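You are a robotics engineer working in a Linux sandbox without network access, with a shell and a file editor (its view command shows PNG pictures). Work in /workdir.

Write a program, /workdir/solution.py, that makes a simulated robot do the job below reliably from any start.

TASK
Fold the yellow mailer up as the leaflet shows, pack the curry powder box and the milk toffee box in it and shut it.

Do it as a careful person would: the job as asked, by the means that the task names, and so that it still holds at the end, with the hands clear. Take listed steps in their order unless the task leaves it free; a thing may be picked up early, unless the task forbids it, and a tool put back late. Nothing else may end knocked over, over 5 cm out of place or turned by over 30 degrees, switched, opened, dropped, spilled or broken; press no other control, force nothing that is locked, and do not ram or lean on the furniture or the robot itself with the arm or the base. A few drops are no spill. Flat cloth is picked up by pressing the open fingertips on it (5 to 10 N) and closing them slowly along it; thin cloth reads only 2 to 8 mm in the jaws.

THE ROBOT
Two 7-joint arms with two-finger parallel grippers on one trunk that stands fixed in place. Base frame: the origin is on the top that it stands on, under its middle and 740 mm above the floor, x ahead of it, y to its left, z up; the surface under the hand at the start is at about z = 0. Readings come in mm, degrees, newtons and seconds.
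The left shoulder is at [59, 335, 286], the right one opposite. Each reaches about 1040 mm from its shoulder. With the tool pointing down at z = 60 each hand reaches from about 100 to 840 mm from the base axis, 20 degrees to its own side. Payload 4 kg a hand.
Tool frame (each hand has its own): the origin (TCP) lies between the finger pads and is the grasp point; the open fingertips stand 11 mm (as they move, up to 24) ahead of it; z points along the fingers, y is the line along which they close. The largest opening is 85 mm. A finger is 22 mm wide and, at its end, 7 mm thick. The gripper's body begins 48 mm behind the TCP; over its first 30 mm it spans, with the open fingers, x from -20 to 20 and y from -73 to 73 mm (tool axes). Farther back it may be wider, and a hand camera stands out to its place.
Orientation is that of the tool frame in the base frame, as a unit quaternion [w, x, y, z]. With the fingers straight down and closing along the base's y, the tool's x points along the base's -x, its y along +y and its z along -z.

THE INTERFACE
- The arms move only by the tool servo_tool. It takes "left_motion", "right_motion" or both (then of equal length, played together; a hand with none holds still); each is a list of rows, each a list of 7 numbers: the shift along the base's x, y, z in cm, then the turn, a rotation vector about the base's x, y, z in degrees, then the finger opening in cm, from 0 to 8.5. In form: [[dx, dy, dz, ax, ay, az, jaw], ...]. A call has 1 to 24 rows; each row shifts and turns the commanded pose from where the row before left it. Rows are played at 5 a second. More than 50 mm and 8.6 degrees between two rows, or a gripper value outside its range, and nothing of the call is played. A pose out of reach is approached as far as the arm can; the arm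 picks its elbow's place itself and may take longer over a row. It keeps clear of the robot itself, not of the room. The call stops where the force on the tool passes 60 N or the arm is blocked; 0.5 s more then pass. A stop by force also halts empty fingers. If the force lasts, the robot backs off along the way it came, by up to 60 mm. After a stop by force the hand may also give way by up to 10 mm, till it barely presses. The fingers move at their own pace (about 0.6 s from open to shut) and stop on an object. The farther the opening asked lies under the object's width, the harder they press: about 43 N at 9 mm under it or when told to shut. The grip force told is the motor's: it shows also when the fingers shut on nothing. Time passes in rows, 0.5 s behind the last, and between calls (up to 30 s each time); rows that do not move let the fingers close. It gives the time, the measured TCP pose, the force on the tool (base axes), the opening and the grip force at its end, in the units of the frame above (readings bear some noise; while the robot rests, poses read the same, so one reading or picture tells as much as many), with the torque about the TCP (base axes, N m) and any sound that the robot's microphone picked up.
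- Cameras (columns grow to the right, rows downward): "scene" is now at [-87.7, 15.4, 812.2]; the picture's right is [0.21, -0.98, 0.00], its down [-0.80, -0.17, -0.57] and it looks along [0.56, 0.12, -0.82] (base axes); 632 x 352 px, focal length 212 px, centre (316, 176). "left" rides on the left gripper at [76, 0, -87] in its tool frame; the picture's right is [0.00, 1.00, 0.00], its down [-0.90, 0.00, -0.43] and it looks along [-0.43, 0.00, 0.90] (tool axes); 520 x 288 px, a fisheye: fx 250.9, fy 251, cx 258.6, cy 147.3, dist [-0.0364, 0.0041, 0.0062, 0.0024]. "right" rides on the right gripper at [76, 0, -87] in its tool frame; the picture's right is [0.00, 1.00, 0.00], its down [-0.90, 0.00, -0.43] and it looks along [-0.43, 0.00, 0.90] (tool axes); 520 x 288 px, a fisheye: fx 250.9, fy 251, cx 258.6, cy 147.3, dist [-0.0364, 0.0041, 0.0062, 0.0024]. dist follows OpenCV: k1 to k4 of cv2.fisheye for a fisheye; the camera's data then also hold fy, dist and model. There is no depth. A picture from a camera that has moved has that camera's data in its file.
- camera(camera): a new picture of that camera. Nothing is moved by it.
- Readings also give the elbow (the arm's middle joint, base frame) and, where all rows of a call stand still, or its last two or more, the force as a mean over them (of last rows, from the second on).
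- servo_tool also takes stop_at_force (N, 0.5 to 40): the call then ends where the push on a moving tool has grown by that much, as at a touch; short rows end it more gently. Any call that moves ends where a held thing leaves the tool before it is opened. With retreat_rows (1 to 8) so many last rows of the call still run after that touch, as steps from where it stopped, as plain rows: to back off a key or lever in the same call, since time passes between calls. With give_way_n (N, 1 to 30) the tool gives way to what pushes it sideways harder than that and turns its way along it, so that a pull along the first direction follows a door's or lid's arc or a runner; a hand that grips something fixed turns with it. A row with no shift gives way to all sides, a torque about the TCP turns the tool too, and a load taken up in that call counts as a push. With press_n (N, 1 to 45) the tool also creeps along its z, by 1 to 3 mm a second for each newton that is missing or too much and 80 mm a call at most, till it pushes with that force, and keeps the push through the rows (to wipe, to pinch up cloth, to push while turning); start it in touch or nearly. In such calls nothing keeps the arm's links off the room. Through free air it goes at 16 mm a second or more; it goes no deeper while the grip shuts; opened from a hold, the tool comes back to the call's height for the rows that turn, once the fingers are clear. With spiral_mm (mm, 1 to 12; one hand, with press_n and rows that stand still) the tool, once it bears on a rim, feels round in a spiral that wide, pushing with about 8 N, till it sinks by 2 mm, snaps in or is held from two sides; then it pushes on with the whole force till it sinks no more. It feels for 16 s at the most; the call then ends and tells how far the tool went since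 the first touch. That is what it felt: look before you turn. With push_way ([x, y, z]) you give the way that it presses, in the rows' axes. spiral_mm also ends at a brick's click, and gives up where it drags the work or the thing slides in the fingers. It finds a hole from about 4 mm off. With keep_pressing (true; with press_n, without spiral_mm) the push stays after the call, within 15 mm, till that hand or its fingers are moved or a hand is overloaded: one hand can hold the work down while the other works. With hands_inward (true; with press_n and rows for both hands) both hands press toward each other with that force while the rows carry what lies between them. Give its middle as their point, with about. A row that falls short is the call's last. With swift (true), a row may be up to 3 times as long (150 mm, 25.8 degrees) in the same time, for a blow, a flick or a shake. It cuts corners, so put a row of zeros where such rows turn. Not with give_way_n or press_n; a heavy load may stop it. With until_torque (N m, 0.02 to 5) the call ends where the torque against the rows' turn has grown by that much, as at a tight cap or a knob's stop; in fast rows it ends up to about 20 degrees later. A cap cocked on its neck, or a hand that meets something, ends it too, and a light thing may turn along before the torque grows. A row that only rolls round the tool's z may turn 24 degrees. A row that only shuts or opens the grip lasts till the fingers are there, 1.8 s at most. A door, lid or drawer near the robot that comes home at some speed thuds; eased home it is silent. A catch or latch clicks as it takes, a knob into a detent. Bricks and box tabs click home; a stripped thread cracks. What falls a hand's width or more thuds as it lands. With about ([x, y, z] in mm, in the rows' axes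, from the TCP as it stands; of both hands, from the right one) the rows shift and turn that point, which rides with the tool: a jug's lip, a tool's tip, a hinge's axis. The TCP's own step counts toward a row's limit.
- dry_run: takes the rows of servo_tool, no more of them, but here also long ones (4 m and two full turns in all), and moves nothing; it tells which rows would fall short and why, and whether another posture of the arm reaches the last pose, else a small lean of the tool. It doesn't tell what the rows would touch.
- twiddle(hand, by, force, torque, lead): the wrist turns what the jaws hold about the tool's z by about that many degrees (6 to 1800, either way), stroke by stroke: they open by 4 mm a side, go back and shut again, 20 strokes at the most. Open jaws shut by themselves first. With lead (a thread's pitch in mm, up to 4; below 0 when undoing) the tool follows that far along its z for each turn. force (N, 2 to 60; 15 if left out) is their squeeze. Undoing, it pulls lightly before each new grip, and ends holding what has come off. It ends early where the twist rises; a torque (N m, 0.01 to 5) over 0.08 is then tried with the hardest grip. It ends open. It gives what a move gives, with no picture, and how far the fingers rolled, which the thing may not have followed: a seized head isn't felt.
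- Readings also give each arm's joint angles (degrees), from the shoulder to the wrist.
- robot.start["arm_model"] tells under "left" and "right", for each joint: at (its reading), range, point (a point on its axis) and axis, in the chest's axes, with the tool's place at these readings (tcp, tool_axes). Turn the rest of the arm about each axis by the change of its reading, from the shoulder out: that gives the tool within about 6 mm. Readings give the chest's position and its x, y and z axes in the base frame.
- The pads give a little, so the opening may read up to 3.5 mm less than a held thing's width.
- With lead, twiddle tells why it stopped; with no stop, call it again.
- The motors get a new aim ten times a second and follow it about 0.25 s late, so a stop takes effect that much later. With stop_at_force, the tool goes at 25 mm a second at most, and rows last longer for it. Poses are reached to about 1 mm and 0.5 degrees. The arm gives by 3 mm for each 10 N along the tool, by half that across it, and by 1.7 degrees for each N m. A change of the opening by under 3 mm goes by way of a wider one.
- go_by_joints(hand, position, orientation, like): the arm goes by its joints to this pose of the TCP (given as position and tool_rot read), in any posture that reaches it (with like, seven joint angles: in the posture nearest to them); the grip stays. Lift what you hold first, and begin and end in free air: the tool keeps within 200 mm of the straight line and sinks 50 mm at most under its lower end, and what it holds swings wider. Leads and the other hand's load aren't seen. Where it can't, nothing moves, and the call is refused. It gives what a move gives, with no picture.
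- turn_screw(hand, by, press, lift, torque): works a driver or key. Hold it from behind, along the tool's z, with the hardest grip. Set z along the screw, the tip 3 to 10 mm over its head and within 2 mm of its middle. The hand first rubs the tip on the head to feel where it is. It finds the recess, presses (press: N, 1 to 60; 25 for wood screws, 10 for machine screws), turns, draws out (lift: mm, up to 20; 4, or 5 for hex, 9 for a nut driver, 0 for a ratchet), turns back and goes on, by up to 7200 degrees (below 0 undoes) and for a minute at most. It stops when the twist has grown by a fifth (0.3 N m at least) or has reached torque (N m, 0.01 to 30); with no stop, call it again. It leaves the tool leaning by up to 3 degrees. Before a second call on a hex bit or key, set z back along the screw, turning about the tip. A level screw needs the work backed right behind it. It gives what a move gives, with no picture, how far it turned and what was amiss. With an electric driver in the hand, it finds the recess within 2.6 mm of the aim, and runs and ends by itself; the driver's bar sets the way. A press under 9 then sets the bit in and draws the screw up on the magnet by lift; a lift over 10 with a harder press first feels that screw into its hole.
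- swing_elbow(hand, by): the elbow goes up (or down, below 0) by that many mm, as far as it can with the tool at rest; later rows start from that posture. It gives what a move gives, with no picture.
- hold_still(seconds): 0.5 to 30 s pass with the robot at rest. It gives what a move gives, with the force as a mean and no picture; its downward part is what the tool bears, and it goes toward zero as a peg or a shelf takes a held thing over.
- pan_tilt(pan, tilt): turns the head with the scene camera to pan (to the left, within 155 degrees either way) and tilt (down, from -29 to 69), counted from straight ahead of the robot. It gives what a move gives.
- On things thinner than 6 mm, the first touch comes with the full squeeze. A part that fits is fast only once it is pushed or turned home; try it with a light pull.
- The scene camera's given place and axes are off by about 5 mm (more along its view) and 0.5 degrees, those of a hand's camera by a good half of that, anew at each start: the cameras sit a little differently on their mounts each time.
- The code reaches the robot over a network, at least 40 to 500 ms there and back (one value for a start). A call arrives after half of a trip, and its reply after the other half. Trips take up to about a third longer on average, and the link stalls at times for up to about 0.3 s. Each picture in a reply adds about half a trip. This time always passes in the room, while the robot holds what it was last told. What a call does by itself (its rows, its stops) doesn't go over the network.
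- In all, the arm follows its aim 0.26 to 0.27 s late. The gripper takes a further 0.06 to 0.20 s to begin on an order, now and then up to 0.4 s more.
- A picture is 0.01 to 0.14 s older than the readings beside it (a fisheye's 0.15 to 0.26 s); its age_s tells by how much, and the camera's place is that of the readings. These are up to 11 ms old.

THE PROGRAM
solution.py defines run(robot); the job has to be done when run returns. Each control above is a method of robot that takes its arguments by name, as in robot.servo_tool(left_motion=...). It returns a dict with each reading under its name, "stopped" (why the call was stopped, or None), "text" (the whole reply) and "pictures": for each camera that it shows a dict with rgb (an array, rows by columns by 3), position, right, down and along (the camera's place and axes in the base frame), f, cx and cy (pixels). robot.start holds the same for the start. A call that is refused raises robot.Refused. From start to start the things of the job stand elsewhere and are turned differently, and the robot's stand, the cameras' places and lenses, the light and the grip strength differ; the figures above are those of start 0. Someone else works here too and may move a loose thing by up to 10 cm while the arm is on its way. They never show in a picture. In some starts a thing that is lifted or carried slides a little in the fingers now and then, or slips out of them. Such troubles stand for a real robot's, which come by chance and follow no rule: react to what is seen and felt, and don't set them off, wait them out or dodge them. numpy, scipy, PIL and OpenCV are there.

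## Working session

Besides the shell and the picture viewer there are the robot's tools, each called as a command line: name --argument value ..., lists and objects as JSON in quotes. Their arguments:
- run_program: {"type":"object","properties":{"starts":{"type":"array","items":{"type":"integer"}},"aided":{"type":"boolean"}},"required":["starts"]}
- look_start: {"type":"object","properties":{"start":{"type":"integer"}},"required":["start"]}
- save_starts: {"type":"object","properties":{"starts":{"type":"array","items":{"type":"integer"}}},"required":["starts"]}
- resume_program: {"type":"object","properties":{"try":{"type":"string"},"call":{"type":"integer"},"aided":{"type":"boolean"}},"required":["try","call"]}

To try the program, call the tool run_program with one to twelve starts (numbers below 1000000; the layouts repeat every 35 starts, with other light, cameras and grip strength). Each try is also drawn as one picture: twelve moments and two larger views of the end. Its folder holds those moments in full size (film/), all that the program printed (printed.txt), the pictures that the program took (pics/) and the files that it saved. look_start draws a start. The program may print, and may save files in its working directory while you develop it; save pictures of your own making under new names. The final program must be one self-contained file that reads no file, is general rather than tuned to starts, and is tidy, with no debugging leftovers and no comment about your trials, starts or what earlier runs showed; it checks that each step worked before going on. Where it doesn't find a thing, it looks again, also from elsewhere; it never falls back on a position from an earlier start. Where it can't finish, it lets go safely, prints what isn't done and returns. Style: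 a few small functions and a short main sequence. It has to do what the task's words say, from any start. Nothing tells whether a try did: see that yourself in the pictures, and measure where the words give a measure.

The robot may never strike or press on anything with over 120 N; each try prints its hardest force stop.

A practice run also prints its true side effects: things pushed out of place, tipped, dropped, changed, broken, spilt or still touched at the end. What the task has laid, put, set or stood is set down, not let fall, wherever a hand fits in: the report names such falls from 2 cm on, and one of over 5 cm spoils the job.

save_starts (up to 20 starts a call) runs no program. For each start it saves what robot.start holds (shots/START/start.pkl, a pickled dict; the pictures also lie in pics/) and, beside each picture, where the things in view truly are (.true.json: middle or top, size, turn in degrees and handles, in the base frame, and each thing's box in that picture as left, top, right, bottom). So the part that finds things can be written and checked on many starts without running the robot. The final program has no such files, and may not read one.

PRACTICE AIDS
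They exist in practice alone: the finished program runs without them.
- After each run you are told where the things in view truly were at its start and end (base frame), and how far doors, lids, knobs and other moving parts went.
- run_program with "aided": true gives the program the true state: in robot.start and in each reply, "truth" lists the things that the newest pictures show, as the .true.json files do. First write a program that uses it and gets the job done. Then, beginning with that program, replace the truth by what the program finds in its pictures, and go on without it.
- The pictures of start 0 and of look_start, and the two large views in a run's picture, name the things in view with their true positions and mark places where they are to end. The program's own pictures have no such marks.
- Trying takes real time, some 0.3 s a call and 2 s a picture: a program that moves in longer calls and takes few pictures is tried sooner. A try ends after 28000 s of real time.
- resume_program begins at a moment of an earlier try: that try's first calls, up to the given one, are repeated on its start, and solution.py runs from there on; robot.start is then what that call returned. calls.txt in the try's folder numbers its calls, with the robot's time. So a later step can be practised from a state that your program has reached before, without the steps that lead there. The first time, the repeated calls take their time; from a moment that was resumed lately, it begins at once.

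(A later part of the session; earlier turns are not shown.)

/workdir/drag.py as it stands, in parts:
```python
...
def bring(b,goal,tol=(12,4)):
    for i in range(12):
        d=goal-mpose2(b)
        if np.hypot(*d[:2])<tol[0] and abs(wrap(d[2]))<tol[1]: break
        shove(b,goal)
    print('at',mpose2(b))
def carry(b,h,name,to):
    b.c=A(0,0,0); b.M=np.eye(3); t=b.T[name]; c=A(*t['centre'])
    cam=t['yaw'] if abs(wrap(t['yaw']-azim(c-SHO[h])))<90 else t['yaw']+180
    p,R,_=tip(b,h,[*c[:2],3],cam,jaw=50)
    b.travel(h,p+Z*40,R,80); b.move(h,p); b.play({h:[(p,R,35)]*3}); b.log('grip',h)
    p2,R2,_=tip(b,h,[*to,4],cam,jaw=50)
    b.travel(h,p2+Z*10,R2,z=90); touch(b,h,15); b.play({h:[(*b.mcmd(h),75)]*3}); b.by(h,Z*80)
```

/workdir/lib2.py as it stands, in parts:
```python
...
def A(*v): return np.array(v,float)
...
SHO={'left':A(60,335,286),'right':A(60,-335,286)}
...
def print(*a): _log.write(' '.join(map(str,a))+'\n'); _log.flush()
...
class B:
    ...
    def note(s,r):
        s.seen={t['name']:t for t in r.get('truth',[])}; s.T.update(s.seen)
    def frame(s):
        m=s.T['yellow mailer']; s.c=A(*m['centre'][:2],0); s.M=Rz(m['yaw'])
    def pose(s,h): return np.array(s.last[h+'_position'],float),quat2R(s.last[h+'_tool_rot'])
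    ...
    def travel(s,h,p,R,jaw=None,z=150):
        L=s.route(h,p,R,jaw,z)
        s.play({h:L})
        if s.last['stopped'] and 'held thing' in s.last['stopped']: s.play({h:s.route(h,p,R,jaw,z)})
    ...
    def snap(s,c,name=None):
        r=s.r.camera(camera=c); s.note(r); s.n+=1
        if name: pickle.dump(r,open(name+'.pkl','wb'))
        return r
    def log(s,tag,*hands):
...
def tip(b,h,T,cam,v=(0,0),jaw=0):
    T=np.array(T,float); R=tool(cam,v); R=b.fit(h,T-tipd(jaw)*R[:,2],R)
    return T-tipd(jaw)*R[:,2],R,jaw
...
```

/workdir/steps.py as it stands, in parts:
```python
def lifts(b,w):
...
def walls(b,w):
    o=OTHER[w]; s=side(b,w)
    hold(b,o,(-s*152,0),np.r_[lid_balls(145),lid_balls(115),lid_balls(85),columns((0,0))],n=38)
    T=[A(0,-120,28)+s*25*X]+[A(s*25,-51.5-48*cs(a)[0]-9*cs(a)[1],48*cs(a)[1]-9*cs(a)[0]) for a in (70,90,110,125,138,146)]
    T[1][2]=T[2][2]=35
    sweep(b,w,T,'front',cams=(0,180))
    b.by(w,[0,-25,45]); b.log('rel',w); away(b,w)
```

```bash
cd /workdir; ls; wc -l *.py; cat lib2.py
```

```text
drag.py
geo.py
last.sh
lib0.py
lib1.py
lib2.py
mont.py
pics
runs
shots
solution.py
start0
steps.py
v
vis.py
   55 drag.py
   12 geo.py
   22 lib0.py
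   85 lib1.py
  194 lib2.py
   14 mont.py
  275 solution.py
   17 steps.py
   16 vis.py
  690 total
import numpy as np, cv2, pickle, time
from scipy.spatial.transform import Rotation as Rot
np.set_printoptions(precision=1,suppress=True,linewidth=200)
def quat2R(q): return Rot.from_quat([q[1],q[2],q[3],q[0]]).as_matrix()
def rv(v): return Rot.from_rotvec(np.radians(np.array(v,float))).as_matrix()
def Rx(a): return rv([a,0,0])
def Ry(a): return rv([0,a,0])
def Rz(a): return rv([0,0,a])
def A(*v): return np.array(v,float)
def unit(v): return v/np.linalg.norm(v)
def wrap(a): return (a+180)%360-180
def azim(v): return np.degrees(np.arctan2(v[1],v[0]))
def cs(a): return np.cos(np.radians(a)),np.sin(np.radians(a))
X,Y,Z=np.eye(3)
SHO={'left':A(60,335,286),'right':A(60,-335,286)}
SH={'front wall':'F','back wall':'B','lid':'Lid','tuck flap':'Tk','left front ear':'lfe','left back ear':'lbe','right front ear':'rfe','right back ear':'rbe','left outer wall':'lo','left wall top':'lt','left inner wall':'li','right outer wall':'ro','right wall top':'rt','right inner wall':'ri','left lid wing':'lw','right lid wing':'rw'}
_log=open('log.txt','w')
def print(*a): _log.write(' '.join(map(str,a))+'\n'); _log.flush()
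def tipd(j): return float(np.interp(j,[0,20,40,55,70,85],[23.9,23.9,22.5,19.9,16.2,10.8]))
def lean(v):
    "tilt that moves the wrist toward v by |v| degrees"
    return rv([-v[1],v[0],0])
def tool(cam,v=(0,0)):
    "fingers down, camera toward azimuth cam, wrist leaning toward v"
    return lean(v)@Rz(cam)@np.diag([1.,-1,-1])
def split(R):
    u=-R[:,2]; t=np.degrees(np.arccos(np.clip(u[2],-1,1))); v=u[:2]/max(np.hypot(*u[:2]),1e-9)*t
    return azim((lean(v).T@R)[:,0]),v
class B:
    def __init__(s,robot):
        s.r=robot; s.last=robot.start; s.jaw={h:min(85,robot.start[h+'_opening']) for h in('left','right')}
        s.cmd={h:s.pose(h) for h in s.jaw}; s.T={}; s.c=A(0,0,0); s.M=np.eye(3); s.note(robot.start); s.n=0
    def note(s,r):
        s.seen={t['name']:t for t in r.get('truth',[])}; s.T.update(s.seen)
    def frame(s):
        m=s.T['yellow mailer']; s.c=A(*m['centre'][:2],0); s.M=Rz(m['yaw'])
    def pose(s,h): return np.array(s.last[h+'_position'],float),quat2R(s.last[h+'_tool_rot'])
    def mpose(s,h):
        p,R=s.pose(h); return s.M.T@(p-s.c),s.M.T@R
    def mcmd(s,h):
        p,R=s.cmd[h]; return s.M.T@(p-s.c),s.M.T@R
    def fit(s,h,p,R,lo=262,hi=712):
        "least extra lean that brings the wrist into reach"
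        sh=s.M.T@(SHO[h]-s.c); p=np.array(p,float)
        for i in range(80):
            d=p-310*R[:,2]-sh; r=np.linalg.norm(d)
            if lo<=r<=hi: break
            ax=unit(np.cross(-R[:,2],d)); R=rv(ax*(0.5 if r<lo else -0.5))@R
        return R
    def play(s,paths,step=45,astep=8,**kw):
        "paths: hand -> list of (p,R,jaw) in the mailer frame"
        n=max(len(v) for v in paths.values()); rows={h:[] for h in paths}
        cur={h:s.cmd[h] for h in paths}
        for i in range(n):
            seg={};m=1
            for h,v in paths.items():
                p,R,j=v[min(i,len(v)-1)]; p=s.c+s.M@np.array(p,float); R=s.M@R
                d=p-cur[h][0]; w=np.degrees(Rot.from_matrix(R@cur[h][1].T).as_rotvec())
                if j is not None: s.jaw[h]=j
                seg[h]=(d,w,s.jaw[h]); cur[h]=(p,R)
                m=int(max(m,np.ceil(np.linalg.norm(d)/step),np.ceil(np.linalg.norm(w)/astep)))
            for h,(d,w,j) in seg.items(): rows[h]+=[[*map(float,d/m/10),*map(float,w/m),float(j/10)]]*m
        N=len(next(iter(rows.values())))
        if 'push_way' in kw: kw['push_way']=list(map(float,s.M@np.array(kw['push_way'],float)))
        for i in range(0,N,24):
            s.last=s.r.servo_tool(**{h+'_motion':v[i:i+24] for h,v in rows.items()},**kw); s.note(s.last); s.n+=1
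            odd=[l for l in s.last['text'].split('\n') if not l.startswith(('time:','left_','right_','chest','head pan','left joints','right joints'))]
            for l in odd:
                if 'as much as was asked' not in l and not l.startswith('stops so far'): print('   >>',l[:220])
            if s.last['stopped']: break
        for h in paths: s.cmd[h]=s.pose(h) if (s.last['stopped'] or kw or np.linalg.norm(s.pose(h)[0]-cur[h][0])>4) else cur[h]
        return s.last
    def move(s,h,p,R=None,jaw=None,**kw):
        return s.play({h:[(p,s.mcmd(h)[1] if R is None else R,jaw)]},**kw)
    def by(s,h,d,jaw=None,**kw):
        return s.move(h,s.mcmd(h)[0]+A(*d),None,jaw,**kw)
    def route(s,h,p,R,jaw,z):
        p0,R0=s.mcmd(h); p=np.array(p,float); sh=s.M.T@(SHO[h]-s.c)
        a=A(*p0[:2],max(z,p0[2])); e=A(*p[:2],max(z,p[2]))
        (c0,v0),(c1,v1)=split(R0),split(R)
        out=lambda q,v: azim(q-310*tool(0,v)[:,2]-sh)
        q7=s.last[h+'_joint angles'][6]
        r0,r1=wrap(c0-out(a,v0)+q7)-q7,wrap(c1-out(e,v1))
        n=int(max(np.linalg.norm(e-a)/40,abs(r1-r0)/7,np.linalg.norm(v1-v0)/7))+1
        L=[(a,s.fit(h,a,R0),None)]
        for t in np.arange(1,n+1)/n:
            q=a+t*(e-a); v=v0+t*(v1-v0)
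            L.append((q,s.fit(h,q,tool(out(q,v)+r0+t*(r1-r0),v)),jaw))
        return L+[(p,R,jaw)]
    def travel(s,h,p,R,jaw=None,z=150):
        L=s.route(h,p,R,jaw,z)
        s.play({h:L})
        if s.last['stopped'] and 'held thing' in s.last['stopped']: s.play({h:s.route(h,p,R,jaw,z)})
    def wait(s,t): s.last=s.r.hold_still(seconds=t); s.note(s.last); s.n+=1
    def snap(s,c,name=None):
        r=s.r.camera(camera=c); s.note(r); s.n+=1
        if name: pickle.dump(r,open(name+'.pkl','wb'))
        return r
    def log(s,tag,*hands):
        o=f"{s.n:3d} {s.last['time']:6.1f} {tag:10s}"
        for h in hands:
            o+=f" {h[0].upper()}{s.mpose(h)[0]} f{s.M.T@np.array(s.last[h+'_ft_force'])} j{s.last[h+'_opening']:.1f} g{s.last[h+'_grip_force']:.0f}"
        o+=' | '+' '.join(f"{SH[n[14:]]}={t['now']:.0f}" for n,t in s.seen.items() if 'now' in t and n.startswith('yellow') and abs(t['now'])>0.5)
        m=s.seen.get('yellow mailer')
        if m: o+=f" | m{s.M.T@(A(*m['centre'])-s.c)} yaw{m['yaw']:.0f}"+(f" tilt{m['tilt']}" if m['tilt'] else '')
        print(o)


OTHER={'left':'right','right':'left'}
def balls(j):
    L=[(0,0,-60,25),(0,0,-100,40),(0,0,-150,40),(0,0,-200,42),(0,0,-255,45),(0,0,-310,52),(74,0,-88,28)]
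    for s in(-1,1): L+=[(0,s*(j/2+6),-28,17),(0,s*(j/4+28),-46,18),(0,s*(47+j/10),-66,19),(58,s*22,-178,28)]
    return np.array(L,float)
def body(sh,p,R,j):
    "spheres of hand and arm, and how far the pose is from being reachable; p (...,3), R (...,3,3)"
    Bl=balls(j); hand=p[...,None,:]+np.einsum('...ij,kj->...ki',R,Bl[:,:3])
    w=p-310*R[...,2]; d=w-sh; r=np.linalg.norm(d,axis=-1,keepdims=True); u=d/r
    up=Z-u*u[...,2:]; up/=np.linalg.norm(up,axis=-1,keepdims=True)
    rc=np.clip(r,200,733); a=(421**2-314**2+rc**2)/(2*rc); el=sh+u*a+up*np.sqrt(421**2-a*a)
    arm=np.stack([w+t*(el-w) for t in(.25,.5,.75,1)]+[el+t*(sh-el) for t in(.2,.4,.6,.8)],-2)
    j6=np.degrees(np.arccos(np.clip(((w-el)*R[...,2]).sum(-1)/314,-1,1)))
    roll=wrap(np.degrees(np.arctan2(R[...,1,0],R[...,0,0])-np.arctan2(d[...,1],d[...,0])))
    r=r[...,0]; bad=np.maximum(0,np.maximum(265-r,r-708))+2*np.maximum(0,j6-108)+np.maximum(0,abs(roll)-150)
    return np.concatenate([hand,arm],-2),np.r_[Bl[:,3],[48]*8],bad
MAST=np.array([(0,0,30,55),(10,0,110,62)]+[(-45,0,z,62) for z in range(190,800,70)],float)
def gap(C,r,P):
    "least clearance between spheres C (...,n,3), r and spheres P (m,4)"
    d2=(C*C).sum(-1)[...,None]+(P[:,:3]**2).sum(-1)-2*C@P[:,:3].T
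    return (np.sqrt(np.maximum(d2,0))-r[:,None]-P[:,3]).min((-1,-2))
def other_balls(b,h):
    o=OTHER[h]; C,r,_=body(b.M.T@(SHO[o]-b.c),*b.mpose(o),b.jaw[o]); return np.c_[C,r]
LEANS=np.array([(x,y) for x in range(-40,41,5) for y in range(-40,41,5) if np.hypot(x,y)<=41],float)
def stance(b,h,tips,cams=range(0,360,45),v0=(0,0),jaw=0,avoid=None,stiff=(1,1),alone=False,tag=''):
    tips=np.array(tips,float).reshape(-1,3); v0=np.broadcast_to(np.array(v0,float),(len(tips),2))
    keep=np.unique(np.linspace(0,len(tips)-1,5).round().astype(int)); tips,v0=tips[keep],v0[keep]
    cams=np.array(list(cams),float); V=LEANS[:,None]+v0
    Ln=Rot.from_rotvec(np.radians(np.stack([-V[...,1],V[...,0],0*V[...,0]],-1).reshape(-1,3))).as_matrix().reshape(*V.shape[:2],3,3)
    R=Ln[None]@np.array([tool(c) for c in cams])[:,None,None]
    p=tips-tipd(jaw)*R[...,2]; sh=b.M.T@(SHO[h]-b.c)
    C,r,bad=body(sh,p,R,jaw); n=len(balls(0))
    mast=np.c_[(MAST[:,:3]-b.c)@b.M,MAST[:,3]]; col=np.array([(*sh[:2],z,50) for z in (40,120,200,286)])
    g={'other':gap(C,r,other_balls(b,h))+(1000 if alone else 0),'mast':gap(C,r,mast),'own':gap(C[...,:n,:],r[:n],col),'table':(C[...,2]-r).min(-1)+15}
    if avoid is not None: g['avoid']=gap(C,r,avoid)+20
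    cost=(bad**2+sum(np.maximum(0,32-x)**2 for x in g.values())).max(-1)+0.25*((LEANS*stiff)**2).sum(-1)
    i,j=np.unravel_index(cost.argmin(),cost.shape)
    print(f'   stance {tag} {h} cam {cams[i]:.0f} lean {LEANS[j]} bad {bad[i,j].max():.0f}',{k:int(x[i,j].min()) for k,x in g.items()})
    return cams[i],LEANS[j]
def at(T,cam,v=(0,0),jaw=0):
    R=tool(cam,v); return np.array(T,float)-tipd(jaw)*R[:,2],R,jaw
def tip(b,h,T,cam,v=(0,0),jaw=0):
    T=np.array(T,float); R=tool(cam,v); R=b.fit(h,T-tipd(jaw)*R[:,2],R)
    return T-tipd(jaw)*R[:,2],R,jaw
def touch(b,h,depth=35):
    return b.by(h,[0,0,-depth],stop_at_force=3,step=5)['stopped']
def columns(*xy,r=45): return np.array([(x,y,z,r) for x,y in xy for z in range(90,400,60)],float)
def hold(b,h,xy,avoid,v0=(0,0),n=30,z=150,top=3,cams=range(0,360,45)):
    cam,v=stance(b,h,[*xy,top],cams,v0=v0,avoid=avoid,tag='hold'); v=v+v0
    b.travel(h,*at([*xy,top+16],cam,v),z=z); touch(b,h)
    b.play({h:[(*b.mcmd(h),None)]*4},press_n=n,push_way=-Z,keep_pressing=True); b.log('hold',h)
def half(R,n): return 11*abs(R[:,0]@n)+7*abs(R[:,1]@n)
def pry(b,h,edge,n,r,N=12,angles=(18,36,54),z=150,avoid=None):
    edge=A(*edge,0)
    cam,v=stance(b,h,[edge+n*12,edge-n*20+Z*45],range(0,360,90),stiff=1+2*abs(n[:2]),avoid=avoid,tag='pry')
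    p,R,_=at(edge,cam,v); p=p+n*(half(R,n)+5)
    b.travel(h,p+Z*14,R,0,z=z); t=touch(b,h,20)
    pre=2.5 if t else 0
    b.by(h,-Z*pre-n*2); b.log('down',h); 
    b.cmd[h]=(b.pose(h)[0]-Z*pre,b.cmd[h][1])
    b.by(h,-n*4,press_n=N,push_way=-n,step=1); b.log('edge',h)
    a=0
    for a1 in angles:
        (c0,s0),(c1,s1),(c,s)=cs(a),cs(a1),cs((a+a1)/2)
        b.by(h,-n*r*(c0-c1)+Z*(r*(s1-s0)+pre*(a==0)),press_n=N,push_way=-n*c-Z*s,step=5); b.log(f'arc{a1}',h); a=a1
def sweep(b,h,tips,tag,v0=(0,0),z=150,step=10,cams=range(0,360,45),jaw=0,each=True,**kw):
    v0=np.broadcast_to(np.array(v0,float),(len(tips),2))
    cam,v=stance(b,h,tips,cams,v0,jaw,tag=tag,**kw)
    L=[at(T,cam,v+w,jaw) for T,w in zip(tips,v0)]
    b.travel(h,*L[0],z=z)
    if each:
        for q in L[1:]: b.play({h:[q]},step=step); b.log(tag,h)
    else: b.play({h:L[1:]},step=step); b.log(tag,h)
    return cam,v
def side(b,h): return np.sign((b.M.T@(SHO[h]-SHO[OTHER[h]]))[0])
def away(b,h,z=150):
    s=side(b,h); p,R=b.mcmd(h); q=A(s*230,-20,z)
    b.play({h:[(A(*p[:2],max(z,p[2])),b.fit(h,A(*p[:2],max(z,p[2])),R),None),(q,b.fit(h,q,R),None)]})
def lid_balls(bk=83,l=0,t=25):
    P=[]
    d=lambda a:A(0,cs(a)[0],cs(a)[1]); o=A(0,51.5,0)+61*d(bk)
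    for u in (0,25,50,75,100):
        w={0:77,25:115,50:130,75:130,100:77}[u]
        P+=[o+u*d(bk+l)+X*x for x in np.linspace(-w,w,9)]
    for u in (27,54): P+=[o+100*d(bk+l)+u*d(bk+l+t)+X*x for x in np.linspace(-70,70,6)]
    return np.c_[P,[2]*len(P)]
```

```bash
cd /workdir; cat drag.py steps.py; tail -30 solution.py; cat last.sh
```

```text
def mpose2(b):
    m=b.T['yellow mailer']; return A(*m['centre'][:2],m['yaw'])
def place(q,P): return np.asarray(P,float)@Rz(q[2])[:2,:2].T+q[:2]
def on_card(P,m=14):
    x,y=abs(P[...,0]),P[...,1]
    return ((x<133-m)&(abs(y)<111-m))|((x<215-m)&(abs(y)<47-m))|((x<73-m)&(y>0)&(y<266-m))|((x<120-m)&(y>130)&(y<186-m))
def shove(b,goal):
    q=mpose2(b); d=goal-q; d[2]=wrap(d[2])
    b.c=A(0,0,0); b.M=np.eye(3)
    G=np.stack(np.meshgrid(np.arange(-195,196,15),np.arange(-90,256,15)),-1).reshape(-1,2).astype(float); G=G[on_card(G)]
    for k in (1,.7,.5,.35,.25):
        e=d*k*min(1,35/max(abs(d[2]),1e-6),130/max(np.hypot(*d[:2]),1e-6))
        a=place(q,G); z=a+(place(q+e,G)-a)/0.58
        ok=on_card((z-(q+e)[:2])@Rz((q+e)[2])[:2,:2])
        cost={}
        for h in SHO:
            r=np.stack([np.hypot(*(P-SHO[h][:2]).T) for P in (a,z,(a+z)/2)])
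            bad=np.maximum(0,np.maximum(270-r.min(0),r.max(0)-700))
            cost[h]=np.where(ok&(bad<120)&(np.minimum(np.hypot(*a.T),np.hypot(*z.T))>150),bad,np.inf)
        sep=np.minimum(*[np.linalg.norm(P[:,None]-P[None],axis=-1) for P in (a,z)])
        side=np.minimum(*[P[:,None,1]-P[None,:,1] for P in (a,z)])
        C=np.where((sep>170)&(side>60),cost['left'][:,None]+cost['right'][None]-0.2*np.minimum(sep,280),np.inf)
        if np.isfinite(C.min()) and abs(d[2])>3:
            i,j=np.unravel_index(C.argmin(),C.shape); pick={'left':i,'right':j}; break
    else:
        e=d*min(1,130/np.hypot(*d[:2])); e[2]=0; a=place(q,G); z=a+e[:2]/0.58
        ok=on_card((z-(q+e)[:2])@Rz(q[2])[:2,:2]); h=min(SHO,key=lambda h:np.hypot(*(q[:2]-SHO[h][:2])))
        r=np.stack([np.hypot(*(P-SHO[h][:2]).T) for P in (a,z)])
        pick={h:np.where(ok,np.maximum(0,np.maximum(270-r.min(0),r.max(0)-700))+0.1*np.hypot(*(G-[0,30]).T),np.inf).argmin()}
    cam={h:azim(a[i]-SHO[h][:2])+(60 if h=='left' else -60) for h,i in pick.items()}
    print('stroke',q,'->',q+e,{h:(a[i].round(),z[i].round()) for h,i in pick.items()})
    b.play({h:b.route(h,*tip(b,h,[*a[i],16],cam[h]),z=b.pose(h)[0][2] if b.pose(h)[0][2]>150 else 70) for h,i in pick.items()})
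    b.play({h:[(*b.mcmd(h),None)] for h in pick})
    b.play({h:[tip(b,h,[*a[i],3],cam[h])] for h,i in pick.items()},step=6)
    b.play({h:[(*b.mcmd(h),None)]*2 for h in pick},press_n=14,push_way=-Z)
    P={}
    for h,i in pick.items():
        dz=b.mcmd(h)[0][2]-tip(b,h,[*a[i],3],cam[h])[0][2]
        P[h]=[tip(b,h,[*(a[i]+t*(z[i]-a[i])),3+dz],cam[h]) for t in (.25,.5,.75,1)]
    b.play(P,press_n=14,push_way=-Z,step=10); b.log('stroke',*pick)
    b.play({h:[(b.mcmd(h)[0]+Z*40,b.mcmd(h)[1],None)] for h in pick})
    if 'yellow mailer' not in b.seen: b.snap('scene')
def bring(b,goal,tol=(12,4)):
    for i in range(12):
        d=goal-mpose2(b)
        if np.hypot(*d[:2])<tol[0] and abs(wrap(d[2]))<tol[1]: break
        shove(b,goal)
    print('at',mpose2(b))
def carry(b,h,name,to):
    b.c=A(0,0,0); b.M=np.eye(3); t=b.T[name]; c=A(*t['centre'])
    cam=t['yaw'] if abs(wrap(t['yaw']-azim(c-SHO[h])))<90 else t['yaw']+180
    p,R,_=tip(b,h,[*c[:2],3],cam,jaw=50)
    b.travel(h,p+Z*40,R,80); b.move(h,p); b.play({h:[(p,R,35)]*3}); b.log('grip',h)
    p2,R2,_=tip(b,h,[*to,4],cam,jaw=50)
    b.travel(h,p2+Z*10,R2,z=90); touch(b,h,15); b.play({h:[(*b.mcmd(h),75)]*3}); b.by(h,Z*80)
def lifts(b,w):
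    o=OTHER[w]; s=side(b,w)
    away(b,w)
    hold(b,o,(-s*5,40),columns((s*25,-100),(s*25,240),(s*130,40)))
    pry(b,w,(s*25,-113),-Y,61.5)
    b.by(w,[0,15,-8],step=10); b.log('push',w); b.by(w,[0,-35,30]); b.log('rel',w)
    away(b,w)
    pry(b,w,(s*15,266),Y,54,angles=(18,36,54))
    b.by(w,[0,40,10]); b.log('rel',w)
    away(b,w)
def walls(b,w):
    o=OTHER[w]; s=side(b,w)
    hold(b,o,(-s*152,0),np.r_[lid_balls(145),lid_balls(115),lid_balls(85),columns((0,0))],n=38)
    T=[A(0,-120,28)+s*25*X]+[A(s*25,-51.5-48*cs(a)[0]-9*cs(a)[1],48*cs(a)[1]-9*cs(a)[0]) for a in (70,90,110,125,138,146)]
    T[1][2]=T[2][2]=35
    sweep(b,w,T,'front',cams=(0,180))
    b.by(w,[0,-25,45]); b.log('rel',w); away(b,w)
    p,R,_=tip(b,h,[*c[:2],3],cam,jaw=50)
    b.travel(h,p+Z*40,R,80); b.move(h,p); b.play({h:[(p,R,35)]*3}); b.log('grip',h)
    p2,R2,_=tip(b,h,[*to,4],cam,jaw=50)
    b.travel(h,p2+Z*10,R2,z=90); touch(b,h,15); b.play({h:[(*b.mcmd(h),75)]*3}); b.by(h,Z*80)
def lifts(b,w):
    o=OTHER[w]; s=side(b,w)
    away(b,w)
    hold(b,o,(-s*5,40),columns((s*25,-100),(s*25,240),(s*130,40)))
    pry(b,w,(s*25,-113),-Y,61.5)
    b.by(w,[0,15,-8],step=10); b.log('push',w); b.by(w,[0,-35,30]); b.log('rel',w)
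    away(b,w)
    pry(b,w,(s*15,266),Y,54,angles=(18,36,54))
    b.by(w,[0,40,10]); b.log('rel',w)
    away(b,w)
def walls(b,w):
    o=OTHER[w]; s=side(b,w)
    hold(b,o,(-s*152,0),np.r_[lid_balls(145),lid_balls(115),lid_balls(85),columns((0,0))],n=38)
    T=[A(0,-120,28)+s*25*X]+[A(s*25,-51.5-48*cs(a)[0]-9*cs(a)[1],48*cs(a)[1]-9*cs(a)[0]) for a in (70,90,110,125,138,146)]
    T[1][2]=T[2][2]=35
    sweep(b,w,T,'front',cams=(0,180))
    b.by(w,[0,-25,45]); b.log('rel',w); away(b,w)
def run(robot):
    b=B(robot)
    carry(b,'right','milk toffee box',(200,-60))
    bring(b,A(400,400,-174),(20,8))
    bring(b,A(350,400,-110))
    b.snap('scene'); b.frame(); b.log('STATION')
    lifts(b,'left'); b.log('LIFTED')
    walls(b,'left')
    b.snap('scene')
d=$(ls -d /workdir/runs/*/ | sort | tail -${1:-1}); for x in $d; do echo "== $x"; cat $x/log.txt 2>/dev/null; tail -8 $x/printed.txt; done; date
```

View /workdir/start0/pics/000_scene.png

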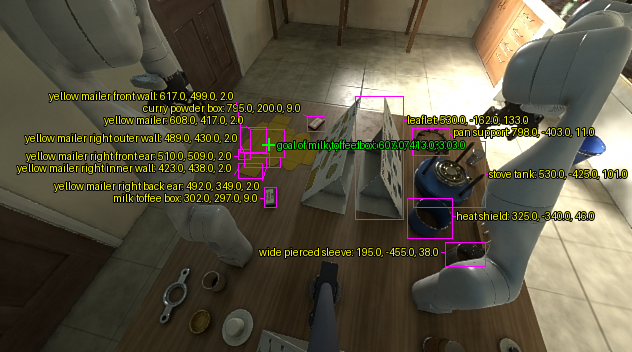

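```bash
cd /workdir; ls runs; ls v | head -80; cat vis.py mont.py; python3 -c "
import pickle
s=pickle.load(open('shots/12/start.pkl','rb'))
print(s.keys()); 
import pprint; pprint.pprint(s['arm_model'],width=200,compact=True)
print(s['text'])
"
```

```text
003_start15
004_start1
005_start1
006_start1
007_start1
008_start1
009_start1
010_start1
011_start1
012_start1
013_start0
014_start0
015_start0
016_start6
017_start12
018_start12
019_start24
020_start12
a.png
b.png
import numpy as np,cv2,pickle
def project(pic,P):
    d=np.asarray(P,float)-pic['position']
    x,y,z=d@pic['right'],d@pic['down'],d@pic['along']
    if pic.get('model')=='fisheye':
        r=np.hypot(x,y)+1e-9; t=np.arctan2(r,z); k=pic['dist']; t2=t*t
        td=t*(1+t2*(k[0]+t2*(k[1]+t2*(k[2]+t2*k[3]))))
        return np.stack([pic['cx']+pic['f']*td*x/r,pic['cy']+pic['fy']*td*y/r],-1)
    z=np.maximum(z,1e-6)
    return np.stack([pic['cx']+pic['f']*x/z,pic['cy']+pic['f']*y/z],-1)
def ortho(pic,o,ex,ey,xr,yr,res):
    xs=np.arange(xr[0],xr[1],res);ys=np.arange(yr[1],yr[0],-res)
    X,Y=np.meshgrid(xs,ys)
    P=np.array(o)+X[...,None]*np.array(ex)+Y[...,None]*np.array(ey)
    uv=project(pic,P).astype(np.float32)
    return cv2.remap(pic['rgb'][...,::-1].copy(),uv[...,0],uv[...,1],cv2.INTER_CUBIC)
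import sys,cv2,numpy as np
def mont(files,cols,out,scale=1.0,labels=None):
    ims=[cv2.imread(f) if isinstance(f,str) else f for f in files]
    ims=[cv2.resize(i,None,fx=scale,fy=scale,interpolation=cv2.INTER_CUBIC if scale>1 else cv2.INTER_AREA) for i in ims]
    h=max(i.shape[0] for i in ims);w=max(i.shape[1] for i in ims)
    rows=(len(ims)+cols-1)//cols
    M=np.zeros((rows*h,cols*w,3),np.uint8)
    for k,i in enumerate(ims):
        r,c=divmod(k,cols);M[r*h:r*h+i.shape[0],c*w:c*w+i.shape[1]]=i
        if labels: cv2.putText(M,str(labels[k]),(c*w+4,r*h+16),0,0.55,(0,255,255),1,cv2.LINE_AA)
    cv2.imwrite(out,M)
if __name__=='__main__':
    fs=sys.argv[4:]
    mont(fs,int(sys.argv[2]),sys.argv[1],float(sys.argv[3]),[f.split('/')[-1][:-4] for f in fs])
dict_keys(['stopped', 'text', 'time', 'left_position', 'left_tool_rot', 'left_ft_force', 'left_ft_torque', 'left_opening', 'left_grip_force', 'left_joint angles', 'left_elbow', 'right_position', 'right_tool_rot', 'right_ft_force', 'right_ft_torque', 'right_opening', 'right_grip_force', 'right_joint angles', 'right_elbow', 'chest position', 'chest axes', 'head pan, tilt', 'pictures', 'arm_model'])
{'left': {'at': [4.37, 11.16, 31.22, 95.84, -5.97, 74.66, -152.04],
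          'axis': [[0.0, 0.0, -1.0], [0.0761, 0.9971, 0.0], [0.193, -0.0147, 0.9811], [-0.442, 0.8914, 0.1003], [0.8519, 0.4521, -0.2645], [-0.4688, 0.8833, 0.0], [0.0001, 0.0, -1.0]],
          'point': [[60.0, 330.0, -128.3], [60.4, 335.4, 0.0], [101.5, 338.6, 206.4], [144.9, 329.8, 412.2], [325.3, 418.4, 356.4], [415.6, 466.1, 328.4], [415.7, 466.0, 161.0]],
          'range': [[-175.0, 175.0], [-126.0, 126.0], [-175.0, 175.0], [2.0, 145.0], [-175.0, 175.0], [-117.0, 117.0], [-175.0, 175.0]],
          'slides': [False, False, False, False, False, False, False],
          'tcp': [415.7, 466.0, 18.9],
          'tool_axes': [[-1.0, 0.0001, -0.0001], [0.0001, 1.0, 0.0], [0.0001, 0.0, -1.0]]},
 'right': {'at': [50.0, 23.97, 0.95, 70.44, -0.39, 85.58, 130.86],
           'axis': [[0.0, 0.0, 1.0], [-0.7661, 0.6427, 0.0], [-0.2611, -0.3112, -0.9138], [-0.7563, 0.6542, -0.0067], [-0.6527, -0.7538, 0.0768], [-0.756, 0.6546, 0.0001], [-0.0001, -0.0003, 1.0]],
           'point': [[60.0, -330.0, -128.3], [64.1, -333.5, 0.0], [123.9, -272.1, 192.3], [174.0, -202.4, 384.5], [305.3, -41.1, 368.4], [374.3, 38.8, 360.3], [374.2, 39.0, 192.8]],
           'range': [[-175.0, 175.0], [-126.0, 126.0], [-175.0, 175.0], [2.0, 145.0], [-175.0, 175.0], [-117.0, 117.0], [-175.0, 175.0]],
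           'slides': [False, False, False, False, False, False, False],
           'tcp': [374.2, 39.0, 50.8],
           'tool_axes': [[-1.0, 0.0004, -0.0001], [0.0004, 1.0, 0.0003], [0.0001, 0.0003, -1.0]]}}
time: 0.0
left_position: [415.7, 465.9, 304.7]
left_tool_rot: [0.0, 0.0, 1.0, 0.0]
left_ft_force: [-0.1, 0.2, 0.6]
left_ft_torque: [0.0, 0.01, -0.01]
left_opening: 85.1
left_grip_force: 0.0
left_joint angles: [4.4, 11.2, 31.2, 95.8, -6.0, 74.7, -152.0]
left_elbow: [146.1, 330.5, 698.7]
right_position: [374.2, 38.8, 336.7]
right_tool_rot: [0.0, 0.0, 1.0, 0.0]
right_ft_force: [0.3, 0.5, -0.4]
right_ft_torque: [0.03, -0.04, 0.04]
right_opening: 85.3
right_grip_force: 0.1
right_joint angles: [50.0, 24.0, 0.9, 70.4, -0.4, 85.6, 130.9]
right_elbow: [174.2, -202.4, 672.5]
chest position: [-0.0, -0.0, 285.8]
chest axes: [[1.0, -0.0004, 0.0], [0.0004, 1.0, 0.0], [0.0, 0.0, 1.0]]
head pan, tilt: [51.9, 56.3]
```

```bash
cd /workdir; python3 - <<'E'
s=open('lib2.py').read()
s=s.replace("""        q7=s.last[h+'_joint angles'][6]
""","""        q7=s.last[h+'_joint angles'][6]*(1 if h=='left' else -1)
""")
s=s.replace("""                if 'as much as was asked' not in l and not l.startswith('stops so far'): print('   >>',l[:220])
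""","""                if 'as much as was asked' not in l and not l.startswith(('stops so far','hardest')) and l.strip() and 'touch' not in l[:40]: print('   >>',l[:170])
                if any(k in l for k in ('out of reach','leant on','blocked')): s.bad+=1
            if s.bad>2: raise SystemExit
""")
s=s.replace("s.note(robot.start); s.n=0","s.note(robot.start); s.n=0; s.bad=0")
s=s.replace("""    def wait(s,t):""","""    def elbow(s,h):
        p,R=s.pose(h); d=p-310*R[:,2]-SHO[h]; r=np.linalg.norm(d); u=d/r; a=(421**2-314**2+r*r)/(2*r)
        low=286+u[2]*a+np.sqrt(max(0,421**2-a*a)*(1-u[2]**2))-s.last[h+'_elbow'][2]
        if low>12:
            s.last=s.r.swing_elbow(hand=h,by=float(low)); s.n+=1; print('   elbow',h,round(low),s.last[h+'_elbow'],np.array(s.last[h+'_joint angles']))
    def wait(s,t):""")
open('lib2.py','w').write(s)
E
cat lib2.py drag.py steps.py > solution.py; cat >> solution.py <<'E'
def run(robot):
    b=B(robot)
    carry(b,'right','milk toffee box',(200,-60))
    b.elbow('right')
    b.travel('left',*tip(b,'left',[415,466,150],60)); b.elbow('left')
    bring(b,A(400,400,-174),(20,8))
    bring(b,A(350,400,-110))
    b.snap('scene'); b.frame(); b.log('STATION')
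    b.elbow('right'); b.elbow('left')
    lifts(b,'left'); b.log('LIFTED')
    walls(b,'left')
    b.snap('scene')
E
```

```text
(no output)
```

run_program --starts '[12]' --aided true

```text
start 12: the program ran to its end; ended at 136 s after 71 calls; force stops 0; side effects: parcel right inner is still touched; picture: runs/021_start12/film.png
truly, at the start (base frame, mm): yellow mailer middle [466.0, 427.0, 2.0], turned -174.0 degrees; curry powder box middle [843.0, 416.0, 9.0], turned 21.0 degrees; yellow mailer inside top [466.0, 423.0, 3.0], turned -174.0 degrees; milk toffee box middle [213.0, 219.0, 9.0], turned -95.0 degrees; leaflet middle [530.0, 46.0, 133.0], turned 180.0 degrees; yellow mailer front wall middle [457.0, 509.0, 2.0], turned to 0.0 degrees (shut 90.0, open 0.0); yellow mailer right front ear middle [350.0, 496.0, 2.0], turned to -0.0 degrees (shut 90.0, open 0.0); yellow mailer right outer wall middle [348.0, 414.0, 2.0], turned to -0.0 degrees (shut 90.0, open 0.0); yellow mailer right wall top middle [314.0, 411.0, 2.0], turned to -0.0 degrees (shut 90.0, open 0.0); yellow mailer back wall middle [475.0, 346.0, 2.0], turned to -0.0 degrees (shut 90.0, open 0.0); yellow mailer right back ear middle [368.0, 336.0, 2.0], turned to 0.0 degrees (shut 90.0, open 0.0); yellow mailer right inner wall middle [281.0, 407.0, 2.0], turned to -0.0 degrees (shut 90.0, open 0.0); yellow mailer left front ear middle [564.0, 519.0, 2.0], turned to -0.0 degrees (shut 90.0, open 0.0); yellow mailer left outer wall middle [584.0, 440.0, 2.0], turned to -0.0 degrees (shut 90.0, open 0.0); yellow mailer left back ear middle [581.0, 359.0, 2.0], turned to 0.0 degrees (shut 90.0, open 0.0); yellow mailer left wall top middle [618.0, 444.0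, 2.0], turned to -0.0 degrees (shut 90.0, open 0.0)
truly, at the end (base frame, mm): yellow mailer middle [354.0, 407.0, 2.0], turned -108.0 degrees; curry powder box middle [843.0, 416.0, 9.0], turned 21.0 degrees; yellow mailer inside top [358.0, 406.0, 3.0], turned -108.0 degrees; milk toffee box middle [199.0, -60.0, 9.0], turned -95.0 degrees; yellow mailer right wall top middle [305.0, 262.0, 1.0], turned to -1.1 degrees (shut 90.0, open 0.0); yellow mailer right inner wall middle [295.0, 231.0, 1.0], turned to 1.3 degrees (shut 90.0, open 0.0); yellow mailer right outer wall middle [316.0, 294.0, 2.0], turned to -0.1 degrees (shut 90.0, open 0.0); yellow mailer right front ear middle [244.0, 331.0, 6.0], turned to 0.1 degrees (shut 90.0, open 0.0); yellow mailer right back ear middle [396.0, 280.0, 2.0], turned to 0.4 degrees (shut 90.0, open 0.0); yellow mailer left inner wall middle [413.0, 583.0, 2.0], turned to 0.1 degrees (shut 90.0, open 0.0); yellow mailer left wall top middle [402.0, 552.0, 2.0], turned to 0.4 degrees (shut 90.0, open 0.0); yellow mailer left outer wall middle [392.0, 520.0, 2.0], turned to 0.2 degrees (shut 90.0, open 0.0); yellow mailer right lid wing middle [476.0, 262.0, 2.0], turned to 0.2 degrees (shut 90.0, open 0.0); yellow mailer front wall middle [277.0, 433.0, 6.0], turned to 7.9 degrees (shut 90.0, open 0.0); yellow mailer back wall middle [432.0, 381.0, 2.0], turned to 0.1 degrees (shut 90.0, open 0.0); yellow mailer left front ear middle [312.0, 535.0, 6.0], turned to 0.1 degrees (shut 90.0, open 0.0)
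truly, parts that move: yellow mailer front wall turns from 90 (shut) to 0 (open) degrees: 0 at the start, 0 to 8.8 on the way, 7.9 at the end; yellow mailer right front ear turns from 90 (shut) to 0 (open) degrees: -0 at the start, -0 to 0.2 on the way, 0.1 at the end; yellow mailer right outer wall turns from 90 (shut) to 0 (open) degrees: -0 at the start, -0.2 to 0.9 on the way, -0.1 at the end; yellow mailer right wall top turns from 90 (shut) to 0 (open) degrees: -0 at the start, -1.1 to -0 on the way, -1.1 at the end; yellow mailer back wall turns from 90 (shut) to 0 (open) degrees: -0 at the start, -0.1 to 3.2 on the way, 0.1 at the end; yellow mailer right back ear turns from 90 (shut) to 0 (open) degrees: 0 at the start, 0 to 0.4 on the way, 0.4 at the end; yellow mailer right inner wall turns from 90 (shut) to 0 (open) degrees: -0 at the start, -0 to 1.3 on the way, 1.3 at the end; yellow mailer left front ear turns from 90 (shut) to 0 (open) degrees: -0 at the start, -0.1 to 0.1 on the way, 0.1 at the end
```

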